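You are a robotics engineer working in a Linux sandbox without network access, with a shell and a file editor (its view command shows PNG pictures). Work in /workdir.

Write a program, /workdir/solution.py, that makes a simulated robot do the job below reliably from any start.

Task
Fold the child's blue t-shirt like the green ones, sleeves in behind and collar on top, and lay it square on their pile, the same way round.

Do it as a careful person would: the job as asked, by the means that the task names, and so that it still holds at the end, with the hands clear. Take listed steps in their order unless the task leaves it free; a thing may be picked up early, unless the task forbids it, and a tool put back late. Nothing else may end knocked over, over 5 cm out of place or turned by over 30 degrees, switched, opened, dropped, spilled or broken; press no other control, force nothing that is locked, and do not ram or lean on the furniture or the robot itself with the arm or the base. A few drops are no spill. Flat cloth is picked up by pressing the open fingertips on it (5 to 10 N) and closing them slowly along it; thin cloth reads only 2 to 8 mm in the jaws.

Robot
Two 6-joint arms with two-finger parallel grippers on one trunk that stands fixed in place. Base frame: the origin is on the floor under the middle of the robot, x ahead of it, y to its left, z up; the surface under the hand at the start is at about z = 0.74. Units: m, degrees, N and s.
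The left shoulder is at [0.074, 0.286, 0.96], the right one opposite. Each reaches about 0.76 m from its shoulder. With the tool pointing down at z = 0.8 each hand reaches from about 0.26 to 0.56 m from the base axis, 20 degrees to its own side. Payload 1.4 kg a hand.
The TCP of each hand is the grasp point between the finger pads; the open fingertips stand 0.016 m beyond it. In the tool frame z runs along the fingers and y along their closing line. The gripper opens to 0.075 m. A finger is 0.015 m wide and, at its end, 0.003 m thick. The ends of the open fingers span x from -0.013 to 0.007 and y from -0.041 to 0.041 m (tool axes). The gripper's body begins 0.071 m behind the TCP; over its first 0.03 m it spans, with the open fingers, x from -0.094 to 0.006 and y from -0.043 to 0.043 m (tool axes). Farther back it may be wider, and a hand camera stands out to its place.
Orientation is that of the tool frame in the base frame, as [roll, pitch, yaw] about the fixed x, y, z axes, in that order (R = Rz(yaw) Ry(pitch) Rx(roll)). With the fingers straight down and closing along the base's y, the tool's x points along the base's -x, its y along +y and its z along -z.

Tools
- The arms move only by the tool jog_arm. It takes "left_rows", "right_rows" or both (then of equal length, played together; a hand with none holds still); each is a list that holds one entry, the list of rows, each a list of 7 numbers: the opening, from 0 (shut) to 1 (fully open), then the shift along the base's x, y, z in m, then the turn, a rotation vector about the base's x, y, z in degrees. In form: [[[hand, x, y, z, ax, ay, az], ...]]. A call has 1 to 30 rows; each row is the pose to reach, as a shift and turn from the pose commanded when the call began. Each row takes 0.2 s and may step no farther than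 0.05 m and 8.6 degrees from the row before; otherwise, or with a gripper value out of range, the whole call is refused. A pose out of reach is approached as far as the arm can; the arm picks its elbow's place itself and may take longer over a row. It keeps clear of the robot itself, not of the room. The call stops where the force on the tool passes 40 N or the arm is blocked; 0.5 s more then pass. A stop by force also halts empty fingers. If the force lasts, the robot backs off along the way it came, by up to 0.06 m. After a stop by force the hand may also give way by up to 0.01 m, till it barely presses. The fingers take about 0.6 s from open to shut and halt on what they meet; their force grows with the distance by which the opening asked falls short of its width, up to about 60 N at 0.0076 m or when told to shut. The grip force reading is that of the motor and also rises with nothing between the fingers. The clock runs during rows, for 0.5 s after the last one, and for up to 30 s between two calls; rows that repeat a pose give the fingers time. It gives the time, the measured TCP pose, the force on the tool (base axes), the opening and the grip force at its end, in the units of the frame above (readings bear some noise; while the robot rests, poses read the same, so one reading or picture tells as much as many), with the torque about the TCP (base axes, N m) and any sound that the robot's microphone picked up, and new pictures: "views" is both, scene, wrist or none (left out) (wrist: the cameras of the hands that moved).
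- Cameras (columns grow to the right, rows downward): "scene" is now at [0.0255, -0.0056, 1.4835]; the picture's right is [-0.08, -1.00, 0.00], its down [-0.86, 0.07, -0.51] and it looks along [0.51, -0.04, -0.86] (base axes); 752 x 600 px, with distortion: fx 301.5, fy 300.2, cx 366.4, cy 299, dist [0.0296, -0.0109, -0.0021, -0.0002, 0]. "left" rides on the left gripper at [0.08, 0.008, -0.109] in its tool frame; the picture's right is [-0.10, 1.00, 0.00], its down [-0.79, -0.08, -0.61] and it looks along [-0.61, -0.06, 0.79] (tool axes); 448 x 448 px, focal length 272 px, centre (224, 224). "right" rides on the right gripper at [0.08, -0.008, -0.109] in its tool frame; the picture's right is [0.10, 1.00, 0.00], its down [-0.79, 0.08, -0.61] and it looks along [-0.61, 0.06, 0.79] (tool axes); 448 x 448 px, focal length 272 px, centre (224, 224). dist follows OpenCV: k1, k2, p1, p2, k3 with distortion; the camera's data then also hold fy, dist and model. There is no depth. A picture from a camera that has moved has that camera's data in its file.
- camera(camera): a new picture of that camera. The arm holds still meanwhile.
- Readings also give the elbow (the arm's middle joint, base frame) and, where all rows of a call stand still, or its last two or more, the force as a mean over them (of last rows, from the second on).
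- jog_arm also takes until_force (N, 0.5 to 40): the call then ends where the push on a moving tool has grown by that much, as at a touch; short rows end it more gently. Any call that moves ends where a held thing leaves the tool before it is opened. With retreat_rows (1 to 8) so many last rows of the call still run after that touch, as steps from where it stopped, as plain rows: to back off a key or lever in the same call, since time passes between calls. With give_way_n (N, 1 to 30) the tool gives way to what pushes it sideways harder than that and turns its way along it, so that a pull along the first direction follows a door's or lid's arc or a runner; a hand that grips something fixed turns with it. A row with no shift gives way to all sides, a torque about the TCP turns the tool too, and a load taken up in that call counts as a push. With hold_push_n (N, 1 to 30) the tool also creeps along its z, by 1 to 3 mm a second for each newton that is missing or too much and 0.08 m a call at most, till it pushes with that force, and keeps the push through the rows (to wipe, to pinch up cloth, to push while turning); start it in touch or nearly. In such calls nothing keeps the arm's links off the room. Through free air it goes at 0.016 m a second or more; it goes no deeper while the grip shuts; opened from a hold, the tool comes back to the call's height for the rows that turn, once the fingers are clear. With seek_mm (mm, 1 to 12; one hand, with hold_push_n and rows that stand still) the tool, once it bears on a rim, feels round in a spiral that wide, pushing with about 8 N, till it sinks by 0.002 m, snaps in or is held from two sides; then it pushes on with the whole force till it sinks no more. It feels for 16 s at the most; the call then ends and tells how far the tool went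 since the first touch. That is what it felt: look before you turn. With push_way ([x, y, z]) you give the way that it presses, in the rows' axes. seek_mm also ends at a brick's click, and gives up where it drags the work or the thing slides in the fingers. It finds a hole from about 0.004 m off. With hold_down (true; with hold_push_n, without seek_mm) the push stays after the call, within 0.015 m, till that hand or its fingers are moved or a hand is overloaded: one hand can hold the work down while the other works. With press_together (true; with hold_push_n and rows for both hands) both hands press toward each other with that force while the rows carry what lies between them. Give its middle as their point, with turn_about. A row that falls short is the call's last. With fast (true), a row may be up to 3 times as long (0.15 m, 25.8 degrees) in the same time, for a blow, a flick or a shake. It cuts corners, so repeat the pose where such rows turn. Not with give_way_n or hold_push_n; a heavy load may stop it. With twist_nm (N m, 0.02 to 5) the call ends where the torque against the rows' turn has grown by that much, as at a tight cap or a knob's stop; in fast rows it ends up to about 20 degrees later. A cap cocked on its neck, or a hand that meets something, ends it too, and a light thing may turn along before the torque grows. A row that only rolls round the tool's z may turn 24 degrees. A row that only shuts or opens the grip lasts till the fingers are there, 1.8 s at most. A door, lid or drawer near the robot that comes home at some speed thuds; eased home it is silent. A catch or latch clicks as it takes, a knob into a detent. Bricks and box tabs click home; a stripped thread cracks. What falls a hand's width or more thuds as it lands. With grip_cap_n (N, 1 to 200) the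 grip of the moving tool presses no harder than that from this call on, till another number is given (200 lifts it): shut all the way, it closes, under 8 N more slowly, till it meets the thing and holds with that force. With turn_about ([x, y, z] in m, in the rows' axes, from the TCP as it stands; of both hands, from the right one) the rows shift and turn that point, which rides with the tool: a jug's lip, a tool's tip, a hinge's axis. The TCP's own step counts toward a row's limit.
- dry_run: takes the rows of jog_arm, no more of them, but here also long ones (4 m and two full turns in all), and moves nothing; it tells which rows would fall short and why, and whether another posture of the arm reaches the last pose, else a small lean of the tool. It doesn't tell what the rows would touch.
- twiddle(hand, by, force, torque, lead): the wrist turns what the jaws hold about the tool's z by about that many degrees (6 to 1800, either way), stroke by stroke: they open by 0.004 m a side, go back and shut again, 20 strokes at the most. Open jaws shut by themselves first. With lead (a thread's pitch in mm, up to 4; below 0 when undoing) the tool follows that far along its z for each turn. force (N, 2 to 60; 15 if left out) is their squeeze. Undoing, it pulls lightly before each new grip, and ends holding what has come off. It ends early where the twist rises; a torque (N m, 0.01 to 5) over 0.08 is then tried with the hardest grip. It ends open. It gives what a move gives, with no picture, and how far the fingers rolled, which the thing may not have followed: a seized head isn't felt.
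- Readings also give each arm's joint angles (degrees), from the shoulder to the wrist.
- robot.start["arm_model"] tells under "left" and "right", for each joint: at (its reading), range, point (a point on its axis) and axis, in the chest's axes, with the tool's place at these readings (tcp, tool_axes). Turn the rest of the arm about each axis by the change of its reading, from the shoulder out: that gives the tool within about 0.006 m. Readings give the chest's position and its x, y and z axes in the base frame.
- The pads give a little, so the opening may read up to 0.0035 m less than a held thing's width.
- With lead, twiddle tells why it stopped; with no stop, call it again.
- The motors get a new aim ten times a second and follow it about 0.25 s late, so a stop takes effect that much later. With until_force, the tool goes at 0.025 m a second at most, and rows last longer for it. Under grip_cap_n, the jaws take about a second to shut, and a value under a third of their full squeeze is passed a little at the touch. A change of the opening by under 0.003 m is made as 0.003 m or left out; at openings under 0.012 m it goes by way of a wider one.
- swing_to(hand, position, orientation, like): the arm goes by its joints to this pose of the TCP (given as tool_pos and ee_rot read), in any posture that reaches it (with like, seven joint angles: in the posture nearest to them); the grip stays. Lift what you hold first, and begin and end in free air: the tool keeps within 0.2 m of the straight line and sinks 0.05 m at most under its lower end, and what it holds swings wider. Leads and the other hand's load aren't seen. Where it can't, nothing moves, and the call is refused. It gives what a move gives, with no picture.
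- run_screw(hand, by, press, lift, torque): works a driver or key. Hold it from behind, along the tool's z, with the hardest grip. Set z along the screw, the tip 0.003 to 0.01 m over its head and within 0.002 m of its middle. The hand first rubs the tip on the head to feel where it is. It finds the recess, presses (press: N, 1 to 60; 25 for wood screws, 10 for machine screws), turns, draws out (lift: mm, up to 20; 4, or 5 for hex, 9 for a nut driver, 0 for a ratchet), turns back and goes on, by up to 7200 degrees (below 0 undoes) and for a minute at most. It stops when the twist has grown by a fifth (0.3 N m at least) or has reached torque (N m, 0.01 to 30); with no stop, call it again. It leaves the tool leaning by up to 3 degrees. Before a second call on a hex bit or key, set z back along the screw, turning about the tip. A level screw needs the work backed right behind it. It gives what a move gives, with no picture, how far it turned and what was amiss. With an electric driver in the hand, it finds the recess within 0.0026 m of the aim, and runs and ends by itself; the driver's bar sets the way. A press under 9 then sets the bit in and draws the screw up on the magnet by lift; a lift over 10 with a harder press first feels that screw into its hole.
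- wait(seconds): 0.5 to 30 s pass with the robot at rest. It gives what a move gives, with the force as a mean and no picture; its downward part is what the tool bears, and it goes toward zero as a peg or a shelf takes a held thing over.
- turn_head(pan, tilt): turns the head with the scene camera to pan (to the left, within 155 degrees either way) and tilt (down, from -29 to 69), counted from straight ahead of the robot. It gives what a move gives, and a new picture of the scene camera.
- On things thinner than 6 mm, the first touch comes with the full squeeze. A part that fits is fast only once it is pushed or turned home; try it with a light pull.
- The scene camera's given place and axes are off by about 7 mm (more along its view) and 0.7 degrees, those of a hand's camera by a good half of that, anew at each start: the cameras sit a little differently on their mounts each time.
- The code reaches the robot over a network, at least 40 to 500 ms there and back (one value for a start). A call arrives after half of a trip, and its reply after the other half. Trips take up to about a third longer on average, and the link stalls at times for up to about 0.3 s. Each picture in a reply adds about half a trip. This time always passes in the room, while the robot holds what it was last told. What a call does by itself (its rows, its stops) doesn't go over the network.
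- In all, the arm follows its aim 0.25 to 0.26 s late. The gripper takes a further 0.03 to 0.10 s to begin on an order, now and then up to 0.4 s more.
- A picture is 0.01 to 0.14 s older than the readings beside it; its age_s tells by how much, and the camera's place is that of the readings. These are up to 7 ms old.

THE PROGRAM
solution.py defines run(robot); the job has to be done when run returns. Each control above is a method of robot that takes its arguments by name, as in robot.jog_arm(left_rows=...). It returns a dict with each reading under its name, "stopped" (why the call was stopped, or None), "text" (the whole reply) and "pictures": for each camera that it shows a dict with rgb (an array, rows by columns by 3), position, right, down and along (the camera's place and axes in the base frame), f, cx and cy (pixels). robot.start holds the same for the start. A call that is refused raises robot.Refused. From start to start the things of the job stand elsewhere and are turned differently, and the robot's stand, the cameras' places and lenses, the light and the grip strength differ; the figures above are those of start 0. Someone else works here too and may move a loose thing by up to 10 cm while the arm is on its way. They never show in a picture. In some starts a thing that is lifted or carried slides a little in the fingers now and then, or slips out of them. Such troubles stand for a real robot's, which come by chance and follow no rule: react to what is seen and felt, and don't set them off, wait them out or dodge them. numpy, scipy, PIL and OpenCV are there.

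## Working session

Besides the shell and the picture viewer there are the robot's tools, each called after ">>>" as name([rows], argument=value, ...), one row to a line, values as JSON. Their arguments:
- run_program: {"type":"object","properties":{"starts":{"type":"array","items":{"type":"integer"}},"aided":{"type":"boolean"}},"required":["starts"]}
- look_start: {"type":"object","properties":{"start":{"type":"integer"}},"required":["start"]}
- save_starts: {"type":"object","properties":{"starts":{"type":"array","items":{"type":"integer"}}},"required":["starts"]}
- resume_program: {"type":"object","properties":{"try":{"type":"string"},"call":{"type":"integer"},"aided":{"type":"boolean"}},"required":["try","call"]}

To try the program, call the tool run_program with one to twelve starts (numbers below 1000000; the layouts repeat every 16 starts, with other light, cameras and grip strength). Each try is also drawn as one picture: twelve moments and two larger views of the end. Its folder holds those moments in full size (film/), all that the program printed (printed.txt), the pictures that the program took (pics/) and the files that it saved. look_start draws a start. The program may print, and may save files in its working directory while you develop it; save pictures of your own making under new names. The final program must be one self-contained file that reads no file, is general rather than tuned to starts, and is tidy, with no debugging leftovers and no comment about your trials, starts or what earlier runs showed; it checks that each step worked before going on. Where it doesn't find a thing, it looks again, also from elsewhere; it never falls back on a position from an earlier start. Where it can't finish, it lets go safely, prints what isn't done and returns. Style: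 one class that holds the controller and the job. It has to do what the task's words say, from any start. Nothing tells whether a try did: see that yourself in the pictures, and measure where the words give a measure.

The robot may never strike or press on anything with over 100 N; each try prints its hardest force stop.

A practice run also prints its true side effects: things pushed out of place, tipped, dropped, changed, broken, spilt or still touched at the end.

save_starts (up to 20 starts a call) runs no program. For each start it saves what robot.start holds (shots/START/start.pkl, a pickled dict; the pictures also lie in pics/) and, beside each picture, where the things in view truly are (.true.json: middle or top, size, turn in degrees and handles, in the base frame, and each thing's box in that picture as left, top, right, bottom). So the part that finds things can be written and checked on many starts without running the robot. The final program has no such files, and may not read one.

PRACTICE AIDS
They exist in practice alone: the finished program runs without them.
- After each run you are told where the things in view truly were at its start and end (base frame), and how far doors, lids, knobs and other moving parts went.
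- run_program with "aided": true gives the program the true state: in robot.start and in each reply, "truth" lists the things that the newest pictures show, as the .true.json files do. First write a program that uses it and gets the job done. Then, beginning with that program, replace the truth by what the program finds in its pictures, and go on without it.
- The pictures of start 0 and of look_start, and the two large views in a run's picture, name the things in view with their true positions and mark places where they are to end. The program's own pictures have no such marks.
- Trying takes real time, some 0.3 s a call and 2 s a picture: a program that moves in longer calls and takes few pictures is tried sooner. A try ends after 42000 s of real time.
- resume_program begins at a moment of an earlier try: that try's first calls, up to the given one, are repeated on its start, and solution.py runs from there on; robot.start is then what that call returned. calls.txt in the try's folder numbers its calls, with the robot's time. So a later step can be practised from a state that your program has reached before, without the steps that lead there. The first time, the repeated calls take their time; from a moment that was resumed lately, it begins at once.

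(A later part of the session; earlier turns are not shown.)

```bash
cd /workdir && cat src/e_spread.py src/f_fold.py
```

```text
    # ---------------------------------------------------------------- spreading the shirt out

    def choose_workplace(self):
        """Where the flat shirt's collar belongs: as near the middle as the table allows, its hem toward both hands."""
        for aside in np.copysign(np.arange(0, 0.37, 0.01), self.table[0]):
            self.origin, self.heading = np.array([0.29 + 0.09 * abs(aside), aside]), -78 * aside
            self.origin[0] += max(0.02 - self.room(self.origin), 0)
            if all(self.room(self.spot(*p)) > -0.012 for p in PATTERN - [PATTERN[0, 0], 0]):
                break
        self.front = np.clip(self.origin, [0, -0.15], [1, 0.15])

    def spot(self, along, across=0.0):
        """A place on the table, counted from where the collar of the flat shirt belongs."""
        return self.origin + along * unit(self.heading) + across * unit(self.heading + 90)

    def room(self, p):
        """How far a place lies inside the table's near edge."""
        return p @ unit(self.table[0]) - self.table[1]

    def both(self, stages, splay=45, lean=0):
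        """Ways for two hands from (middle, height, bearing from right to left, gap) for each stage.

        With no splay the hands head toward each other; it turns them away from the robot.
        """
        ways = {hand: [] for hand in HANDS}
        for (middle, z, line, gap), hand in itertools.product(stages, HANDS):
            tip = at(middle + SIDE[hand] * gap / 2 * unit(line), z)
            own = self.azimuth(hand, tip)
            heading = own + np.clip(wrap(line - 90 - SIDE[hand] * (90 - splay) - own), -105, 105)
            ways[hand].append((tip, self.leant(hand, tip, tool(heading, lean))))
        return ways

    def pinching_place(self, hand, outline, corner):
        """A place just inside the corner, or as near to it as the hand and the table reach; or None."""
        wanted = corner[0] - 0.011 * unit(corner[1])
        places = self.grid(wanted, 0, (0.08, 0.08), 0.002).reshape(-1, 2)
        inset = -self.distance_field(outline, 0.002)(places @ [1, 1j])
        fit = ((inset > 0.003) & (norm(places - ARM_BASE[hand]) < 0.66) & (self.room(places) > 0.012)
               & ~self.covers_pile(places, 0.03))
        return places[fit][np.argmin((norm(places - wanted) + 0.5 * inset)[fit])] if fit.any() else None

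    def plan_hold(self, outline, left, right):
        """Pinching poses at two corners, the way from there up to the hang, and its gap; or None."""
        places = {hand: self.pinching_place(hand, outline, corner) for hand, corner in zip(HANDS, (left, right))}
        if any(p is None for p in places.values()):
            return None
        line = 90 + wrap(bearing(places["left"] - places["right"]) - 90)
        if abs(line - 90 + self.heading) > 115:
            return None
        options = [self.grips(hand, places[hand], outward, line - 90 - SIDE[hand] * 70)
                   for hand, (_, outward) in zip(HANDS, (left, right))]
        start, gap = (places["left"] + places["right"]) / 2, max(norm(places["left"] - places["right"]), 0.16)
        lift = self.both([(start + (self.front + [0.08, 0] - start) * share, z, line + (90 - line) * share, gap)
                          for share, z in ((0.4, 0.92), (0.8, 1.05), (1, HANG))])
        tries = 0
        for pair in sorted(itertools.product(*options), key=lambda pair: pair[0][0] + pair[1][0]):
            poses = {hand: pose for hand, (_, pose) in zip(HANDS, pair)}
            if self.clearance(poses) < 0.006 + 0.004 * tries:
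                continue
            up = {hand: [(tip + 0.06 * UP, frame)] + lift[hand] for hand, (tip, frame) in poses.items()}
            if self.can_pinch(poses, up):
                return poses, up, gap
            tries += 1
            if tries == 8:
                break
        return None

    def tighten(self, stage, gap, step, limit, splay=45):
        """Moves the hands apart till the cloth holds them back; gives the gap at which it is just taut."""
        while gap < limit:
            gap += step
            if not self.carry(self.both([(*stage, gap)], splay)):
                return None
            measured = norm(self.tip("left")[:2] - self.tip("right")[:2])
            if gap - measured > 0.006:
                return measured - 0.35 * (gap - measured) - 0.006
        return gap

    def put_down(self):
        """Lays whatever the hands still hold on the middle of the table and lets go."""
        idle = [hand for hand in HANDS if not self.holds(hand)]
        busy = [hand for hand in HANDS if hand not in idle]
        if idle:
            self.move({hand: [(self.aim[hand][0] + 0.01 * UP, self.aim[hand][1], 0.5, 3)] for hand in idle})
            self.rest(*idle)
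        if len(busy) == 2:
            gap = max(0.16, norm(self.tip("left") - self.tip("right")) - 0.03)
            if min(self.tip(hand)[2] for hand in HANDS) > 0.85:
                self.move(self.both([(self.front + [0.3, 0], TABLE + 0.03, 90, gap)]))
        elif busy and self.tip(busy[0])[2] > 0.85:
            hand = busy[0]
            stages = [at(self.front + [0.12, -0.1 * SIDE[hand]], 1.1),
                      at(self.front + [0.22, 0.18 * SIDE[hand]], TABLE + 0.03)]
            self.move({hand: [(tip, tool(self.azimuth(hand, tip))) for tip in stages]})
        if busy:
            self.let_go({hand: np.zeros(2) for hand in busy}, 0.5)

    def hang(self, poses, up, gap):
        """Hangs the shirt taut between the hands; gives their gap, or None with the hands empty."""
        stage = (self.front + [0.08, 0], HANG, 90)
        if self.pinch(poses) and self.carry(up) and (gap := self.tighten(stage, gap - 0.01, 0.035, 0.54)):
            return gap
        self.put_down()
        return None

    def lay_away(self, gap):
        """Lowers the hanging shirt near the table's edge and draws it out, so that its near side ends on top."""
        near = max(-0.08, 0.19 - min(self.spot(0, side * gap / 2)[0] for side in (1, -1)))
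        stages = [(near, HANG), (near, 1.13), (0.12 + 0.4 * near, 0.99), (0.26, 0.855), (0.365, 0.78), (0.4, TABLE + 0.018)]
        if not self.carry(self.both([(self.spot(along), z, self.heading + 90, gap) for along, z in stages]), 0.04):
            return self.put_down()
        self.let_go({hand: 0.028 * unit(self.heading + 50 * SIDE[hand]) for hand in HANDS})
        return True

    def lay_turned(self, gap):
        """Lays the shirt down a quarter turn round, so that the hands can change over."""
        side = -1 if self.front[1] < -0.05 else 1
        (near, far), base = HANDS[::side], np.array([0.29, 0.7 * self.front[1]])
        stages = [(0.13, 0.08, 1.14, 35), (0.16, 0.19, 1.04, 58), (0.175, 0.11, 0.88, 68), (0.18, 0.02, TABLE + 0.022, 75)]
        if not self.carry(self.both([(base + [x, side * y], z, 90 + side * twist, gap)
                                     for x, y, z, twist in stages], 70), 0.04):
            return self.put_down()
        self.let_go({far: 0.025 * unit(-45 * side)})
        tip, frame = self.aim[near]
        end = tip[:2] + 0.12 * unit(-87 * side)
        self.move({near: [(at(end + [1.4 * max(0.04 - self.room(end), 0), 0], tip[2]), frame)]}, 0.04)
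        self.let_go({near: 0.025 * unit(-115 * side)})
        return True

    def drag_in(self, outline):
        """Draws the shirt by one hand to where both can reach it."""
        corners = self.corners(outline)
        for k, hand in itertools.product(self.random.permutation(len(corners)), self.random.permutation(HANDS)):
            p, outward = corners[k]
            p = p - 0.02 * unit(outward)
            for _, (tip, frame) in self.grips(hand, p, outward, self.azimuth(hand, p))[:1]:
                pose = (at(p, PILE_TOP) if self.covers_pile(p) else tip, frame)
                up = {hand: [(pose[0] + 0.06 * UP, pose[1]), (at(self.front + [0.12, 0], 1.1), tool(-40 * SIDE[hand]))]}
                if self.room(p) > 0.012 and self.can_pinch({hand: pose}, up):
                    if self.pinch({hand: pose}, 0.6):
                        self.move(up)
                    return self.put_down()
        return None

    def turn_over(self, outline, state):
        """Hangs the shirt from its best two corners and lays it down again; gives the new state.

        That is "laid" when it was laid from its hem with the back up, "turned" when the hands have to change over.
        """
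        if self.covers_pile(outline, -0.02).any():
            return self.drag_in(outline)

        def holds():
            if state and (corners := self.corners(outline)):
                places = [self.released[OTHER[hand] if state == "turned" else hand] for hand in HANDS]
                pair = [min(corners, key=lambda corner: norm(corner[0] - p)) for p in places]
                if all(norm(corner[0] - p) < 0.07 for corner, p in zip(pair, places)):
                    yield 1.0, pair
            for (hem, pair), way in itertools.product(self.holds_to_try(outline)[:8], (1, -1)):
                yield hem, sorted(pair, key=lambda corner: -way * corner[0][1])

        for hem, pair in holds():
            if plan := self.plan_hold(outline, *pair):
                break
        else:
            return self.drag_in(outline)
        if not (gap := self.hang(*plan)):
            return None
        if hem < 0.3 or not 0.22 < gap < 0.33:
            self.lay_away(gap)
        elif self.shows_print(self.look()):
            return "turned" if self.lay_turned(gap) else None
        elif self.lay_away(gap):
            return "laid"
        return None

    # ---------------------------------------------------------------- folding

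    def farthest(self, outline, neck, heading, way, reach):
        """The outline's point on the table that lies farthest that way; all as (along, across) from the neck."""
        local = (outline - neck) @ axes(heading)
        local = local[(self.room(outline) > 0.015) & (local[:, 0] > reach[0]) & (local[:, 0] < reach[1])]
        return local[np.argmax(local @ way)] if len(local) else np.zeros(2)

    def fold_over(self, p, q, heading):
        """Pinches the cloth's edge at p, or as near as can be reached, and turns it over to q."""
        hands = sorted(HANDS, key=lambda hand: max(norm(p - ARM_BASE[hand]), norm(q - ARM_BASE[hand])))
        rise = 0.065 + 0.15 * norm(q - p)
        for back, hand in itertools.product(np.arange(0, 0.07, 0.005), hands):
            start = p - back * unit(heading)
            for cost, (tip, frame) in self.grips(hand, start, heading + 90, heading)[:1]:
                arc = [at(start + (q - p) * share, TABLE + 0.014 + rise * height)
                       for share, height in ((0.05, 0.2), (0.3, 0.65), (0.6, 1), (0.85, 0.85), (1, 0.4), (1, 0))]
                level = tool(bearing(frame[:2, 1]) - 90)
                way = {hand: [(point, self.leant(hand, point, level)) for point in arc]}
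                if cost < 60 and self.can_pinch({hand: (tip, frame)}, way):
                    if self.pinch({hand: (tip, frame)}) and self.carry(way, 0.035):
                        self.let_go({hand: 0.032 * (q - p) / norm(q - p)})
                        return True
                    return self.put_down()
        return None

    def flap(self, outline, neck, heading, side, sleeve):
        """Where to pinch a sleeve or a hem corner, and where to lay it, as (along, across) from the neck."""
        if sleeve:
            p = self.farthest(outline, neck, heading, [-0.35, side], (0.03, 0.2)) + [0.005, -0.008 * side]
            return p, np.array([p[0] - 0.025, 2 * SLEEVE_FOLD * side - p[1]])
        p = self.farthest(outline, neck, heading, [0.6, side], (0.33, 0.5)) - [0.014, 0.005 * side]
        return p, np.array([p[0], (2 * HEM_FOLD - 0.143) * side])

    def fold_sides(self, outline, neck, heading):
        """Folds each hem corner and sleeve over the back; gives the outline of the strip, or None."""
        for side, sleeve in itertools.product((1, -1), (False, True)):
            for miss in range(3):
                p, q = self.flap(outline, neck, heading, side, sleeve)
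                if side * p[1] < 0.105:
                    break
                p = p - [0, 0.006 * miss * side]
                done = self.fold_over(neck + axes(heading) @ p, neck + axes(heading) @ q, heading)
                before, outline = outline, self.survey()
                if outline is None or not done and norm(outline.mean(axis=0) - before.mean(axis=0)) > 0.025:
                    return None
                if done and side * self.flap(outline, neck, heading, side, sleeve)[0][1] < side * p[1] - 0.015:
                    break
            else:
                return None
        _, length, width = self.extent(outline, self.rectangle(outline)[1])
        return outline if length > 0.38 and width < FOLDED[1] + 0.04 else None

    def turned_in(self, hand, heading, inward, lean):
        """Heading and lean of a hand turned inward by that angle; it goes back first where its wrist can't turn so far."""
        way = heading - inward * SIDE[hand]
        return (way + 180, -lean / 2) if SIDE[hand] * self.heading < -10 else (way, lean)

    def facing(self, middle, z, heading, gap, inward, lean=28):
        """Poses of two hands that hold the ends of an edge."""
        poses = {}
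        for hand in HANDS:
            tip = at(middle + SIDE[hand] * gap / 2 * unit(heading + 90), z)
            poses[hand] = (tip, self.leant(hand, tip, tool(*self.turned_in(hand, heading, inward, lean))))
        return poses

    @staticmethod
    def chain(stages):
        return {hand: [stage[hand] for stage in stages] for hand in HANDS}

    def corner_poses(self, places, heading, inward):
        """Pinching poses of two hands that face each other, leant till there is room between them."""
        for lean in range(28, 43, 2):
            poses = {}
            for hand, p in places.items():
                way, tilt = self.turned_in(hand, heading, inward, lean)
                poses[hand] = (at(p, TABLE), self.leant(hand, at(p, TABLE), tool(way, tilt), 4, way))
            if self.clearance(poses) > 0.014:
                break
        return poses

    def fold_collar(self, outline, miss):
        """Turns the collar half of the strip over onto the hem half; gives its heading, or None."""
        middle, heading, _, _ = self.rectangle(outline)
        heading = self.heading + wrap(heading - self.heading, 180)
        along, across = axes(heading).T
        neck = middle + along * ((outline - middle) @ along).min()
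        places = {hand: outline[np.argmax(outline @ (SIDE[hand] * across - 0.7 * along))]
                  - (0.011 + 0.003 * miss) * SIDE[hand] * across + (0.007 + 0.005 * miss) * along for hand in HANDS}
        start = (places["left"] + places["right"]) / 2
        gap, inset = norm(places["left"] - places["right"]) + 0.004, (start - neck) @ along
        rise = self.chain([self.facing(start + ahead * along, TABLE + z, heading, gap, inward, 32)
                           for ahead, z, inward in ((0.015, 0.04, 105), (0.05, 0.1, 95), (0.11, 0.15, 90))])
        poses = self.corner_poses(places, heading, 115)
        if not (self.pinch(poses, 0.55 + 0.08 * miss, 4 + miss) and self.carry(rise, 0.04)):
            return self.put_down()
        seen = self.outline(self.look())
        reach = (outline - neck) @ along
        drawn = 0 if seen is None else np.clip(np.percentile(reach, 96) - np.percentile((seen - neck) @ along, 96), 0, 0.06)
        hem = self.extent(outline[reach > reach.max() - 0.08], heading)[0] + 0.04 * along
        end = hem + (0.012 - inset - drawn) * along
        fall = self.chain([self.facing(end - short * along, TABLE + z, heading, gap, inward) for short, z, inward
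                           in ((0.18, 0.165, 90), (0.08, 0.12, 85), (0.015, 0.06, 80), (0, 0.035, 80))])
        if not self.carry(fall, 0.035):
            return self.put_down()
        self.let_go({hand: 0.022 * along + 0.008 * SIDE[hand] * across for hand in HANDS}, 0.3)
        return heading

    def measure(self, outline, heading):
        """The folded shirt's place near that heading, its length and width, and how well it fills their box."""
        heading += wrap(cv2.minAreaRect(outline.astype(np.float32))[2] - heading, 90)
        centre, length, width = self.extent(outline, heading)
        filled = cv2.contourArea(outline.astype(np.float32)) / ((length - 0.004) * (width - 0.004))
        return Place(centre, heading), np.array([length, width]), filled

    def is_neat(self, outline, heading):
        """Whether the shirt is a square packet of the green ones' size with its front up."""
        _, size, filled = self.measure(outline, heading)
        return np.abs(size - FOLDED).max() < 0.024 and filled > 0.82 and self.shows_print(self.cam)

    def fold(self, outline, neck, heading):
        """Folds the flat shirt; gives the packet's heading, or None."""
        outline = self.fold_sides(outline, neck, heading)
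        for miss in range(4):
            if outline is None or self.rectangle(outline)[2] < 0.38:
                break
            if (heading := self.fold_collar(outline, miss)) is not None:
                return heading
            outline = self.survey()
        return None
```

```bash
cd /workdir && cat src/g_pile.py src/h_job.py src/z_run.py; cat dev/ed.py dev/u5.py dev/mk2.py
```

```text
    # ---------------------------------------------------------------- the pile

    def sight_pile(self, expected):
        """Looks for the pile, stretching an arm out ahead if it stands in the way."""
        self.survey()
        place = expected or self.find_pile(self.cam)
        for hand in HANDS:
            if place and place.centre[0] < 0.29 and SIDE[hand] * place.centre[1] > 0.42:
                self.move({hand: [(at(ARM_BASE[hand] + [0.42, 0], 1.0), tool(0, 30))]})
                self.cam = self.look()
        return self.find_pile(self.cam, expected) or expected

    def watch_pile(self):
        """Finds the pile. Where someone else has moved it, its home moves along."""
        found = self.sight_pile(self.pile)
        shift, twist = found.centre - self.pile.centre, wrap(found.heading - self.pile.heading)
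        if norm(shift) > 0.03:
            self.home = Place(self.home.centre + shift, self.home.heading + twist)
        self.pile = found

    def covers_pile(self, points, margin=0.0):
        """Which points lie over the pile."""
        return (np.abs((points - self.pile.centre) @ axes(self.pile.heading)) < FOLDED / 2 + margin).all(axis=-1)

    def route(self, goal, outline):
        """Places, a short step apart, that take the pile to the goal: on the table, in reach and clear of the outline."""
        start = np.r_[self.pile.centre, self.pile.heading]
        end = np.r_[goal.centre, start[2] + wrap(goal.heading - start[2])]
        span = norm((end - start) * [1, 1, 0.002])
        bends = (start + end) / 2 + self.random.uniform(-1, 1, (1500, 1, 3)) * [0.5, 0.5, 80] * span
        bends[0] = (start + end) / 2
        share = np.linspace(0, 1, math.ceil(span / 0.08) + 1)[1:, None]
        paths = np.concatenate([start + (bends - start) * share, bends + (end - bends) * share], axis=1)
        centres = paths[..., :2]
        reach = np.minimum(*(norm(centres - ARM_BASE[hand]) for hand in HANDS))
        trouble = np.maximum.reduce([min(0.1, self.room(goal.centre)) - self.room(centres), reach - 0.665, 0.24 - reach])
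        if outline is not None:
            local = (self.resample(outline, 60) - centres[:, :, None]) @ [1, 1j] * np.exp(-1j * np.radians(paths[..., 2:]))
            gaps = np.maximum(np.abs(local.real) - FOLDED[0] / 2, np.abs(local.imag) - FOLDED[1] / 2)
            trouble = np.maximum(trouble, 0.3 * (0.04 - gaps.min(axis=2)))
        length = sum(norm((bends[:, 0] - p) * [1, 1, 0.002]) for p in (start, end))
        return [Place(p[:2], p[2]) for p in paths[np.argmin(length + 30 * np.maximum(trouble, 0).sum(axis=1))]]

    def slide_pile(self, goal, cover=0.0):
        """Rests the open fingertips on the pile and slides it as far as one hand can; gives where it should be."""
        stages, options = [self.pile] + self.route(goal, None if cover else self.outline(self.cam)), []
        last = stages[-1].centre - stages[-2].centre
        beyond = Place(goal.centre + 0.01 * last / max(norm(last), 0.01), stages[-1].heading)
        for hand, offset in itertools.product(HANDS, range(-180, 180, 15)):
            way = []
            for centre, heading in stages + [beyond]:
                tip = at(centre, PILE_TOP - 0.012 + cover / 4)
                pose = tip, self.leant(hand, tip, tool(heading + offset), 4, heading + offset)
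                if self.slack(hand, *pose) < 1 or self.clearance({hand: pose}) < 0:
                    break
                way.append(pose)
            if len(way) > 1:
                options.append((-len(way), max(abs(self.joints(hand, *pose)[0][5]) for pose in way), hand, way))
        if not options:
            return None
        hand, way = min(options, key=lambda option: option[:2])[2:]
        top, frame = at(self.pile.centre, PILE_TOP + cover), way[0][1]
        if not self.move({hand: self.way_to(hand, top, frame, 1.0)}) or self.has_moved(self.blue if cover else self.green):
            return None
        self.move({hand: [(top + 0.003 * UP, frame), (*way[0], None, 2)] + way[1:]}, 0.022)
        return stages[:len(way)][-1]

    @staticmethod
    def plan_push(start, goal):
        """The arc of places along which one push takes the pile toward the goal, the edge to push and where along it."""
        shift, wanted = goal.centre - start.centre, wrap(goal.heading - start.heading)
        face = round(wrap(bearing(shift) - start.heading - wanted / 2) / 90)
        slant, length = wrap(bearing(shift) - start.heading - 90 * face), max(norm(shift), 0.001)
        twist = np.clip(np.clip(0.8 * wanted, 2 * (slant - 27), 2 * (slant + 27)), wanted - 14, wanted + 14)
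        twist = np.clip(twist, -230 * length, 230 * length)
        depth, span, lever = FOLDED[face % 2] / 2, FOLDED[1 - face % 2] / 2 - 0.05, 0.012 * math.radians(twist) / length
        aside = np.clip(-depth * math.tan(math.radians(np.clip(slant - twist / 2, -27, 27))) - lever, -span, span)
        way = start.heading + 90 * face - math.degrees(math.atan((aside + lever) / depth))
        arc = shift @ unit(way + twist / 2) / np.sinc(twist / 360)
        return [Place(start.centre + arc * share * np.sinc(twist * share / 360) * unit(way + twist * share / 2),
                      start.heading + twist * share) for share in np.linspace(0, 1, 7)], face, aside

    def pushing_way(self, places, face, aside):
        """A hand, its way there and its poses with the open fingertips at the lowest shirt's edge; or None."""
        for (facing, lean, edge), hand in itertools.product(((180, -10, 0.006), (0, 42, 0.004)), HANDS):
            poses = []
            for (centre, heading), back in zip(places[:1] + places + places[-1:], [0.035] + [0] * len(places) + [0.03]):
                inward = heading + 90 * face
                tip = at(centre + axes(inward) @ [-FOLDED[face % 2] / 2 - edge - back, aside], TABLE + 0.012)
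                poses.append((tip, self.leant(hand, tip, tool(inward + facing, lean), 2, inward + facing)))
            over = self.way_to(hand, poses[0][0] + 0.05 * UP, poses[0][1], 1.0)
            if all(self.slack(hand, *pose) > 0 for pose in poses) and self.is_free({hand: over + poses}):
                return hand, over, poses
        return None

    def push_pile(self, goal):
        """Makes the first of one or two pushes that take the pile to the goal; gives where it should be."""
        def cost(*pushes):
            end = pushes[-1][0][-1]
            rooms = [self.room(place.centre) for push in pushes for place in push[0]]
            return (max(norm(end.centre - goal.centre) / 0.015, abs(wrap(end.heading - goal.heading)) / 15, 1)
                    + 50 * max(min(rooms[0], 0.09) - min(rooms), 0)
                    + sum(0.3 + 2 * norm(push[0][-1].centre - push[0][0].centre) for push in pushes))

        plans = [[self.plan_push(self.pile, goal)]]
        for x, y, twist in self.random.uniform(-1, 1, (1500, 3)) * [0.25, 0.25, 70]:
            first = self.plan_push(self.pile, Place((self.pile.centre + goal.centre) / 2 + [x, y], self.pile.heading + twist))
            if norm(first[0][-1].centre - self.pile.centre) > 0.025:
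                plans.append([first, self.plan_push(first[0][-1], goal)])
        for pushes in sorted(plans, key=lambda pushes: cost(*pushes))[:200]:
            if all(self.pushing_way(*push) for push in pushes):
                hand, over, poses = self.pushing_way(*pushes[0])
                if not self.move({hand: over}) or self.has_moved(self.blue):
                    return None
                self.move({hand: poses + [(poses[-1][0] + 0.09 * UP, poses[-1][1])]}, 0.022)
                return pushes[0][0][-1]
        return self.slide_pile(goal, 0.025)

    def bring_pile(self, goal, arrived):
        """Moves the pile toward goal() till it has arrived, looking after each move; tells whether it has."""
        self.watch_pile()
        for _ in range(8):
            if arrived():
                break
            top = self.top_view(self.cam, *self.pile, FOLDED - 0.06, PILE_TOP)
            expected = self.push_pile(goal()) if self.blue({"rgb": top}).mean() > 0.2 else self.slide_pile(goal())
            if expected:
                self.pile = self.sight_pile(expected)
            else:
                self.watch_pile()
        return arrived()

    def park_pile(self):
        """Takes the pile out of the room that the shirt needs."""
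        side = np.sign(self.origin[1] if abs(self.origin[1]) > 0.05 else self.pile.centre[1])

        def is_clear():
            along, across = (self.pile.centre - self.origin) @ axes(self.heading)
            half = np.abs(axes(self.pile.heading - self.heading)) @ FOLDED / 2
            return side * across - half[1] > 0.26 or along + half[0] < -0.11

        def goal():
            centre = self.spot((self.pile.centre - self.origin) @ unit(self.heading), 0.39 * side)
            room = self.room(centre)
            return Place(centre + unit(self.heading) * np.clip(2 * (np.clip(room, 0.13, 0.55) - room), -0.4, 0.15),
                         self.heading)

        return self.bring_pile(goal, is_clear)

    def fetch_pile(self, packet, length):
        """Slides the pile to just in front of the folded shirt, the same way round."""
        goal = Place(packet.centre - unit(packet.heading) * (length / 2 + FOLDED[0] / 2 + 0.04), packet.heading)

        def arrived():
            ahead, aside = (self.pile.centre - goal.centre) @ axes(goal.heading)
            return -0.025 < ahead < 0.01 and abs(aside) < 0.03 and abs(wrap(self.pile.heading - goal.heading)) < 10

        return self.room(goal.centre) > 0.03 and self.bring_pile(lambda: goal, arrived)

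    def return_pile(self):
        return self.bring_pile(lambda: self.home, lambda: norm(self.pile.centre - self.home.centre) < 0.028
                               and abs(wrap(self.pile.heading - self.home.heading)) < 22)

    def draw_on(self, outline, packet, miss):
        """Takes the folded shirt by the corners of its fold and draws it over the pile; tells whether it held."""
        along, across = axes(packet.heading).T
        places = {hand: outline[np.argmax(outline @ (SIDE[hand] * across - along))]
                  - 0.018 * SIDE[hand] * across + (0.008 + 0.005 * miss) * along for hand in HANDS}
        start, gap = (places["left"] + places["right"]) / 2, norm(places["left"] - places["right"]) + 0.002
        ahead, heading = unit(self.pile.heading), self.pile.heading
        end = self.pile.centre + axes(heading) @ ((start - packet.centre) @ axes(packet.heading) + [0.012, 0])
        way = self.chain([self.facing(middle, z, heading, gap, 90) for middle, z, heading in (
            (start, TABLE + 0.03, packet.heading), (start - 0.02 * along, PILE_TOP + 0.04, packet.heading),
            (end + 0.14 * ahead, PILE_TOP + 0.07, heading), (end + 0.06 * ahead, PILE_TOP + 0.06, heading),
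            (end + 0.003 * ahead, PILE_TOP + 0.035, heading), (end, PILE_TOP + 0.012, heading))])
        if not (self.pinch(self.corner_poses(places, packet.heading, 90), 0.7, 4) and self.carry(way, 0.027)):
            return self.put_down()
        self.let_go({hand: 0.02 * SIDE[hand] * across - 0.005 * ahead for hand in HANDS}, 0.45)
        return True

    def stack(self, heading):
        """Gets the folded shirt onto the pile; tells whether it was drawn on."""
        for miss in range(3):
            if (outline := self.survey(TABLE + 0.012)) is None or self.covers_pile(outline, -0.02).any():
                return False
            packet, size, _ = self.measure(outline, heading)
            if size.max() > 0.28 or abs(packet.heading - self.heading) > 22 or not self.fetch_pile(packet, size[0]):
                return False
            if (outline := self.survey(TABLE + 0.012)) is None:
                return False
            seen = self.measure(outline, heading)[0]
            drawn = norm(seen.centre - packet.centre) < 0.015 and self.draw_on(outline, seen, miss)
            self.survey()
            if drawn:
                found = self.find_pile(self.cam, self.pile)
                if found and norm(found.centre - self.pile.centre) > 0.015:
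                    self.pile = found
                return True
        return False

    def lies_square(self):
        """Whether the shirt lies neatly on the pile, edge over edge."""
        if (outline := self.outline(self.cam, PILE_TOP + 0.012)) is None:
            return False
        local = (outline - self.pile.centre) @ axes(self.pile.heading)
        edges = np.r_[local.max(axis=0), -local.min(axis=0)] - np.tile(FOLDED / 2, 2)
        return np.abs(edges).max() < 0.025 and self.is_neat(outline, self.pile.heading)

    # ---------------------------------------------------------------- the job

    def prepare(self):
        """Finds the shirt, the pile and the table; tells whether all are there."""
        self.rest(*HANDS)
        for pan, tilt in VIEWS:
            self.reading = self.robot.turn_head(pan=pan, tilt=tilt)
            if self.survey() is not None and self.find_pile(self.cam):
                break
        else:
            return False
        self.calibrate()
        self.home = self.pile = self.sight_pile(None)
        if (outline := self.survey()) is None or not self.pile:
            return False
        self.table = self.find_table(self.cam, outline.mean(axis=0))
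        self.choose_workplace()
        return True

    def spread(self):
        """Hangs and lays the shirt till it lies flat, back up and collar near; gives outline, neck and heading."""
        state, allowed = None, 1.0
        for _ in range(TURNS):
            self.park_pile()
            if (outline := self.survey()) is None:
                continue
            if state == "laid" and not self.shows_print(self.cam):
                neck, heading, flaw = self.fit_flat(outline)
                if flaw < allowed:
                    return outline, neck, heading
                state, allowed = state if flaw < 3 else None, allowed + 0.15
            state = self.turn_over(outline, state)
        return None

    def work(self):
        """Does the job; gives what is left undone."""
        if not self.prepare():
            return ["the blue shirt, the green pile or their table was not found"]
        undone = []
        for attempts_left in range(ATTEMPTS - 1, -1, -1):
            undone = ["the shirt is not folded, and not on the pile"]
            if not (flat := self.spread()) or (heading := self.fold(*flat)) is None:
                continue
            outline = self.survey(TABLE + 0.012)
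            if outline is None or attempts_left and not self.is_neat(outline, heading):
                continue
            undone = ["the shirt is not on the pile"]
            if self.stack(heading):
                undone = [] if self.lies_square() else ["the shirt does not lie neat and square on the pile"]
            if not undone:
                break
        return undone + ([] if self.return_pile() else ["the pile is not back in its place"])

    def run(self):
        """Does the job, ends with the hands empty and clear, and prints what isn't done."""
        try:
            undone = self.work()
        except self.robot.Refused as refusal:
            undone = [f"the job was broken off, as the robot refused a call: {refusal}"]
            self.aim = {hand: self.pose(hand) for hand in HANDS}
            self.put_down()
        self.rest(*HANDS)
        for line in undone:
            print("Not done:", line)


def run(robot):
    ShirtFolder(robot).run()
def sub(f,a,b):
    f='/workdir/src/'+f; s=open(f).read(); assert s.count(a)==1,(f,a,s.count(a)); open(f,'w').write(s.replace(a,b))
def between(f,a,b,new):
    f='/workdir/src/'+f; s=open(f).read(); i=s.index(a); k=s.index(b,i) if b else len(s); open(f,'w').write(s[:i]+new+s[k:])
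import traceback
class J(ShirtFolder):
    def plan_hold(j,O,a,b):
        r=super().plan_hold(O,a,b); K=getattr(j.robot,'K',np.zeros((5,3))); print('   plan',a[0],b[0],bool(r),[int(np.argmin(norm(K[:,:2]-c[0]))) for c in (a,b)],[round(float(norm(K[:,:2]-c[0]).min()),3) for c in (a,b)]); return r
    def calibrate(j):
        super().calibrate(); print('CAL',j.camera_error*1000,j.joint_error)
    def show_hand(j,h):
        r=super().show_hand(h); j.__dict__.setdefault('background',{})[h]=r; return r
    def choose_workplace(j):
        super().choose_workplace(); print('TABLE',j.table,j.origin,j.heading)
        for h,r in j.background.items(): print('RES',h,np.array([norm(project(j.cam,t+f@pt)-px) for po,pt,px in r for t,f in[j.converted(h,po,1)]]).round(1))
def logged(name,args=False):
    f=getattr(ShirtFolder,name)
    def g(j,*a):
        r=f(j,*a); print(name.upper(),[x for x in a if not callable(x) and (not isinstance(x,np.ndarray) or x.size<4)] if args else '',r if not isinstance(r,np.ndarray) else r.shape); return r
    setattr(J,name,g)
for n in('turn_over','fit_flat','fold_sides','fold_collar','measure','is_neat','lies_square','stack','draw_on','fetch_pile','return_pile','sight_pile','drag_in'): logged(n)
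for n in('fold_over','push_pile','slide_pile'): logged(n,True)
def run(robot):
    global ATTEMPTS,TURNS
    ATTEMPTS=1; TURNS=7; j=begin(robot,J)
    try: j.run(); print('END',j.pile,j.home)
    except Exception: print(traceback.format_exc())
"""mk2.py EXPERIMENT [TRY CALL]: builds solution.py from src + devtools + experiment"""
import sys,glob,pickle,os,numpy as np
src=''.join(open(f).read() for f in sorted(glob.glob('/workdir/src/[a-y]_*.py'))); head=''
if len(sys.argv)>2:
    tr,call=sys.argv[2:4]; D=f'/workdir/runs/{tr}/'
    t=[float(l.split()[1]) for l in open(D+'calls.txt') if l.split()[0]==call][0]
    if os.path.exists(D+'state.pkl'):
        S=[]; f=open(D+'state.pkl','rb')
        while f.peek(1): S.append(pickle.load(f))
        ts=max(s[0] for s in S if s[0]<=t+0.06); d=[s for s in S if s[0]==ts][-1][1]
    else:
        st=min((eval(l) for l in open(D+'state.txt')),key=lambda s:abs(s['t']-t)); ts=st['t']
        d=dict(aim={h:tuple(map(np.array,v)) for h,v in st['cmd'].items()},opening=st['open'],camera_error=np.array(st['fix']),tip_offset={h:np.array(v) for h,v in st['off'].items()})
    print('resume',t,ts); head=f'STATE={pickle.dumps(d).hex()!r}\n'
open('/workdir/solution.py','w').write(head+src+open('/workdir/dev/devtools.py').read()+open('/workdir/dev/'+sys.argv[1]).read())
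```

```bash
cd /workdir && cat dev/devtools.py dev/chk6.py dev/lib.py dev/neat.py dev/end.py; ls runs | tail -30; ls runs/040_start64 | head -80
```

```text
import time, pickle, sys
np.set_printoptions(precision=3,suppress=True,linewidth=160)
def print(*a,**k):
    with open('log.txt','a') as f: f.write(re.sub(r'np.float64\((-?\d+\.\d{1,3})\d*\)',r'\1',' '.join(map(str,a))).replace('array','')+'\n')
class Tap:
    """logs calls, keeps pictures and state"""
    def __init__(s,robot): s.r=robot; s.start=robot.start; s.Refused=robot.Refused; s.n=0; s.t0=time.time(); s.job=None; s.tag=''
    def who(s):
        f=sys._getframe(2); names=[]
        while f and len(names)<2:
            if f.f_code.co_name not in('move','carry','survey','<dictcomp>','look','photo'): names.append(f.f_code.co_name)
            f=f.f_back
        return names
    def jog_arm(s,**k):
        rep=s.r.jog_arm(**k); j=s.job; j.reading=rep
        o=f"{'<'.join(s.who())} t={rep['t']:.1f} w={time.time()-s.t0:.0f}"+(f" STOP={rep['stopped']}" if rep['stopped'] else '')
        for h in HANDS:
            if h+'_rows' in k: o+=f" |{h[0]} {j.tip(h)} e{np.round(1000*(j.tip(h)-j.aim[h][0])).astype(int)} F{np.round(rep[h+'_force']).astype(int)} w{rep[h+'_gripper_width']*1000:.1f}"
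        print(o)
        for l in rep['text'].split('\n'):
            if not l.startswith(('t:','left_','right_','chest','head pan','left joints','right joints','truth','stopped')): print('     >',l[:200])
        s.dump(rep['t']); return rep
    def dump(s,t):
        d={k:(tuple(v) if isinstance(v,Place) else v) for k,v in vars(s.job).items() if k not in('robot','reading','cam','background') and not callable(v)}
        with open('state.pkl','ab') as f: pickle.dump((t,d),f)
    def camera(s,camera):
        rep=s.r.camera(camera=camera); j=s.job; s.n+=1; c=rep['pictures'][camera]
        if s.who()[0] in('show_hand',): return rep
        if s.who()[0]=='has_moved' and not j.__dict__.get('keep'): return rep
        if camera=='scene' and hasattr(j,'corrected'): c=j.corrected(c,j.camera_error)
        tr=rep.get('truth',[]); tr=tr['things'] if isinstance(tr,dict) else tr
        pickle.dump(dict(c,truth=tr,tips={h:j.tip(h) for h in HANDS},Rs={h:j.pose(h)[1] for h in HANDS},open=dict(j.opening),table=j.table,pile=j.pile and tuple(j.pile),origin=j.origin),open(f'p{s.n:03d}_{camera}_{s.tag or s.who()[0]}.pkl','wb')); s.tag=''
        s.truth=tr
        for t in tr:
            if 'blue' in t['name']: s.K=np.array(t['own_corners']+[t['neck']]); s.blue=t; print(f'   pic{s.n} truth',s.K.tolist(),t['lies_open'],t['top_z'],[(u['centre'][:2],u['yaw']+90) for u in tr if 'green' in u['name']])
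        s.dump(j.reading['t']); return rep
    def dry_run(s,**k):
        try: rep=s.r.dry_run(**k)
        except s.Refused as e: print('     dry refused',e); raise
        if 'every row' not in rep['text']: print('     dry',rep['text'][:130])
        return rep
    def __getattr__(s,k): return getattr(s.r,k)
def begin(robot,cls):
    tap=Tap(robot); j=tap.job=cls(tap)
    if 'STATE' in globals(): vars(j).update(pickle.loads(bytes.fromhex(STATE)))
    for k in('pile','home'):
        if getattr(j,k): setattr(j,k,Place(*getattr(j,k)[:2]))
    return j
def snap(j,tag,cam='scene'):
    j.robot.tag=tag; c=j.robot.camera(cam)['pictures'][cam]
    return j.corrected(c,j.camera_error) if cam=='scene' else c
def check(j,ways,tag=''):
    rows=j.rows(ways); print('   check',tag,len(rows),'clear',round(min(j.clearance(r) for r in rows),3),'slack',[round(min(j.slack(h,*r[h][:2]) for r in rows)) for h in ways])
"""kinematic check of every motion with made-up outlines"""
import sys,time; sys.path.insert(0,'/workdir/dev'); from lib import *; import mock
PILES=[(0.497,-0.509),(0.137,-0.625),(0.497,-0.482),(0.537,-0.32),(0.49,-0.297),(0.67,-0.06),(0.505,-0.413),(0.48,-0.357),(0.503,-0.494),(0.462,-0.37),(0.451,-0.463),(0.421,-0.469),(0.536,-0.441),(0.538,-0.224),(0.424,-0.464),(0.498,-0.471)]
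H=[-76,-134,-81,-96,-93,-16,-108,-86,-92,-86,-85,-88,-117,-66,-77,-72]
class S(ShirtFolder):
    O=None; top=False
    def has_moved(s,c): return False
    def find_pile(s,c,e=None): return e
    def outline(s,c,z=0): return s.O
    def plan_hold(s,a,b): return super().plan_hold(s.O if s.real else np.array([[0.1,-.5],[.9,-.5],[.9,.5],[.1,.5]]),a,b)
    def blue(s,c): return np.ones(3)*s.top
    def move(s,ways,step=0.044):
        rows=s.rows(ways,step); c=min(s.clearance(r) for r in rows); sl=min(s.slack(h,*r[h][:2]) for r in rows for h in r)
        if c<0 or sl<-1: print('   BAD',[sys._getframe(k).f_code.co_name for k in(1,2,3)],round(c,3),round(sl),[(h,v[0].round(2)) for h,v in min(rows,key=s.clearance if c<0 else lambda r:min(s.slack(h,*r[h][:2]) for h in r)).items()])
        return super().move(ways,step)
    def slide_pile(s,*a): r=super().slide_pile(*a); print('   slide',a[1:],r and (r.centre,round(r.heading))); return r
    def push_pile(s,*a): t=time.time(); r=super().push_pile(*a); print('   push',r and (r.centre,round(r.heading)),round(time.time()-t,1)); return r
mock.base.slack=lambda *a:0
for lay in map(int,sys.argv[1:]):
    pic=load([f for f in sorted(glob.glob('/workdir/runs/03[3459]_*/p001*')) if int(f.split('start')[1][:2])%16==lay][-1])
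    r=mock.Robot(0,lambda s,c:pic); s=S(r); s.O=j.outline(pic); s.survey(); s.table=j.find_table(pic,s.O.mean(axis=0)); s.choose_workplace()
    s.home=s.pile=Place(np.array(PILES[lay]),H[lay]+90.); print('LAYOUT',lay,s.origin,s.heading); print(' park',s.park_pile()); s.survey()
    K=viz.keys(pic); s.real=True
    if lay in(1,5):
      for (hem, pair), way in itertools.product(s.holds_to_try(s.O)[:3], (1, -1)):
        pair=sorted(pair, key=lambda corner: -way * corner[0][1]); print('   hold',round(hem,2),pair[0][0],pair[1][0],bool(s.plan_hold(*pair)))
      print('   hem',K[:2])
    s.real=False
    def hang(gap):
        s.move({h:[(*w[0],0.0)] for h,w in s.both([(s.front+[0.08,0],HANG,90,gap)]).items()})
    for gap in(0.45,0.28): hang(gap); print(' lay',gap); s.lay_away(gap); print('   rehold',bool(s.plan_hold(*[(s.released[h]+0.02*unit(s.heading+45*SIDE[h]),s.heading+45*SIDE[h]) for h in HANDS])))
    hang(0.28); print(' turned'); s.lay_turned(0.28); R=s.released; sd=-1 if lay==1 else 1
    print('   swap',R,bool(s.plan_hold(*[(R[OTHER[h]]+0.012*unit(o),o) for h in HANDS for o in[-45*sd if R[OTHER[h]][0]>0.5 else -135*sd]])))
    s.O=s.resample(np.array([s.spot(*p) for p in (PATTERN-[PATTERN[0,0],0])*[0.985,1.02]]),400)
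    for side,sl in itertools.product((1,-1),(False,True)):
        p,q=s.flap(s.O,s.origin,s.heading,side,sl); print(' flap',p,q,s.fold_over(s.spot(*p),s.spot(*q),s.heading),[(h,(v-s.origin)@axes(s.heading)) for h,v in s.released.items() if norm(v-s.spot(*q))<0.07][-1:]); s.survey()
    s.O=s.resample(np.array([s.spot(*p) for p in ((0,0.05),(0.022,0.094),(0.42,0.094),(0.42,-0.094),(0.022,-0.094),(0,-0.05))]),400); print(' collar',s.fold_collar(s.O,0)); s.survey()
    s.O=s.resample(np.array([s.spot(*p) for p in ((0.19,0.094),(0.41,0.094),(0.41,-0.094),(0.19,-0.094))]),400); print(' stack',s.stack(s.heading))
    s.top=True; print(' return',s.return_pile(),s.home,round(r.st['t']))
import sys,glob,pickle,numpy as np,cv2
sys.path.insert(0,'/workdir/dev'); import viz
exec(''.join(open(f).read() for f in sorted(glob.glob('/workdir/src/[a-y]_*.py'))))
np.set_printoptions(precision=3,suppress=True,linewidth=160)
class R_: start=pickle.load(open('/workdir/shots/0/start.pkl','rb'))
j=ShirtFolder(R_)
import __main__; __main__.Pile=namedtuple("Pile","centre heading length width"); __main__.Place=Place
def load(f): return pickle.load(open(f,'rb'))
import sys,glob,re; exec(open('/workdir/dev/lib.py').read())
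for tag,z in(('work',TABLE+0.018),('stack',PILE_TOP+0.012)):
 for d in sorted(glob.glob(f'/workdir/runs/{sys.argv[1]}_*')):
    F=sorted(glob.glob(d+f'/p*{tag}.pkl'))
    if not F: continue
    c=load(F[-1]); B=[t for t in c['truth'] if 'blue' in t['name']][0]; j.cam=c
    C=np.array(B['corners']); n=np.array(B['neck']); k=np.argsort(-norm(C[:,:2]-n[:2]))[:2]; a,b=map(np.array,sorted(C[k].tolist(),key=lambda p:p[1])); hd=bearing(b-a)-90; ax=bearing(n-(a+b)/2)
    O=j.outline(c,z); ctr,h,l,w=j.rectangle(O); h2=hd+wrap(h-hd,90)
    if abs(wrap(h-h2,180))>45: l,w=w,l
    loc=(O-ctr)@axes(h2); out=np.r_[loc.max(0),-loc.min(0)]-[l/2,w/2,l/2,w/2]; ext=np.ptp(loc,axis=0)+0.003
    V=j.top_view(c,ctr,h2,(l-0.03,w-0.03),z+0.012); bl=j.blue({'rgb':V}); G=j.grid(np.zeros(2),0,(l-0.03,w-0.03),0.002)
    plain=cv2.erode(bl.astype(np.uint8),np.ones((9,9),np.uint8))>0; plain&=(G[...,0]<l/2-0.06)&(G[...,0]>-l/2+0.05)
    L=np.log(V.sum(2)+1); W=plain.astype(np.float32); sm=lambda s:cv2.GaussianBlur(L*W,(0,0),s)/(cv2.GaussianBlur(W,(0,0),s)+1e-6); D=np.abs(sm(1.5)-sm(6))[plain]
    print(d[-7:],tag,'hd',round(h2-hd),round(h2-ax),'rect',np.round([l*1e3,w*1e3]),'ext',np.round(ext*1e3),'true',round(norm((n-(a+b)/2)[:2])*1e3),round(norm(a-b)*1e3),'out',np.round(out*1e3),'fill %.2f'%(cv2.contourArea(O.astype(np.float32))/np.prod(ext-0.003)),'print',np.round(G[~bl].mean(0)*1e3),(~bl).sum(),'neck',np.round((n[:2]-ctr)@axes(h2)*1e3),'wr %.3f %.3f'%(D.mean(),np.percentile(D,97)))
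"""end.py RUN: the true end states"""
import sys,glob; exec(open('/workdir/dev/lib.py').read())
for d in sorted(glob.glob(f'/workdir/runs/{sys.argv[1]}_*')):
    F=sorted(glob.glob(d+'/p*scene*.pkl'))
    if not F: continue
    c0,c=load(F[0]),load(F[-1])
    G0=[t for t in c0['truth'] if 'green' in t['name']]; G=[t for t in c['truth'] if 'green' in t['name']]; B=[t for t in c['truth'] if 'blue' in t['name']]
    if not G or not B: print(d[-7:],'no truth'); continue
    B=B[0]; g=G[0]; A=axes(g['yaw']+90); loc=lambda P:np.round((np.array(P)[...,:2]-g['centre'][:2])@A*1000).astype(int).tolist()
    print(d[-7:],'corners',sorted(loc(B['corners'])),'neck',loc(B['neck']),'ctr',loc(B['centre']),'top',B['top_z'],B['lies_open'],'| greens',[(round(float(norm(np.array(a['centre'][:2])-b['centre'][:2]))*1000),wrap(a['yaw']-b['yaw'])) for a,b in zip(G,G0)],'low',loc(G[-1]['centre']),G[-1]['yaw']-g['yaw'])
037_start58
037_start59
037_start60
038_start57
038_start60
039_start48
039_start49
039_start50
039_start51
039_start52
039_start53
039_start54
039_start55
039_start57
039_start58
039_start59
039_start60
040_start64
040_start65
040_start66
040_start67
040_start68
040_start69
040_start71
040_start73
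040_start74
040_start75
040_start76
040_start78
041_start9
calls.txt
film
film.png
log.txt
p001_scene_prepare.pkl
p022_scene_sight_pile.pkl
p023_scene_prepare.pkl
p024_scene_sight_pile.pkl
p025_scene_spread.pkl
p027_scene_sight_pile.pkl
p028_scene_spread.pkl
p030_scene_turn_over.pkl
p031_scene_sight_pile.pkl
p032_scene_spread.pkl
p034_scene_turn_over.pkl
p035_scene_sight_pile.pkl
p036_scene_spread.pkl
p038_scene_fold_sides.pkl
p040_scene_fold_sides.pkl
p042_scene_fold_sides.pkl
p044_scene_fold_sides.pkl
p046_scene_fold_collar.pkl
p047_scene_work.pkl
p048_scene_stack.pkl
p049_scene_sight_pile.pkl
p051_scene_sight_pile.pkl
p052_scene_stack.pkl
p054_scene_stack.pkl
p055_scene_sight_pile.pkl
p057_scene_sight_pile.pkl
p059_scene_sight_pile.pkl
pics
printed.txt
solution.py
state.pkl
```

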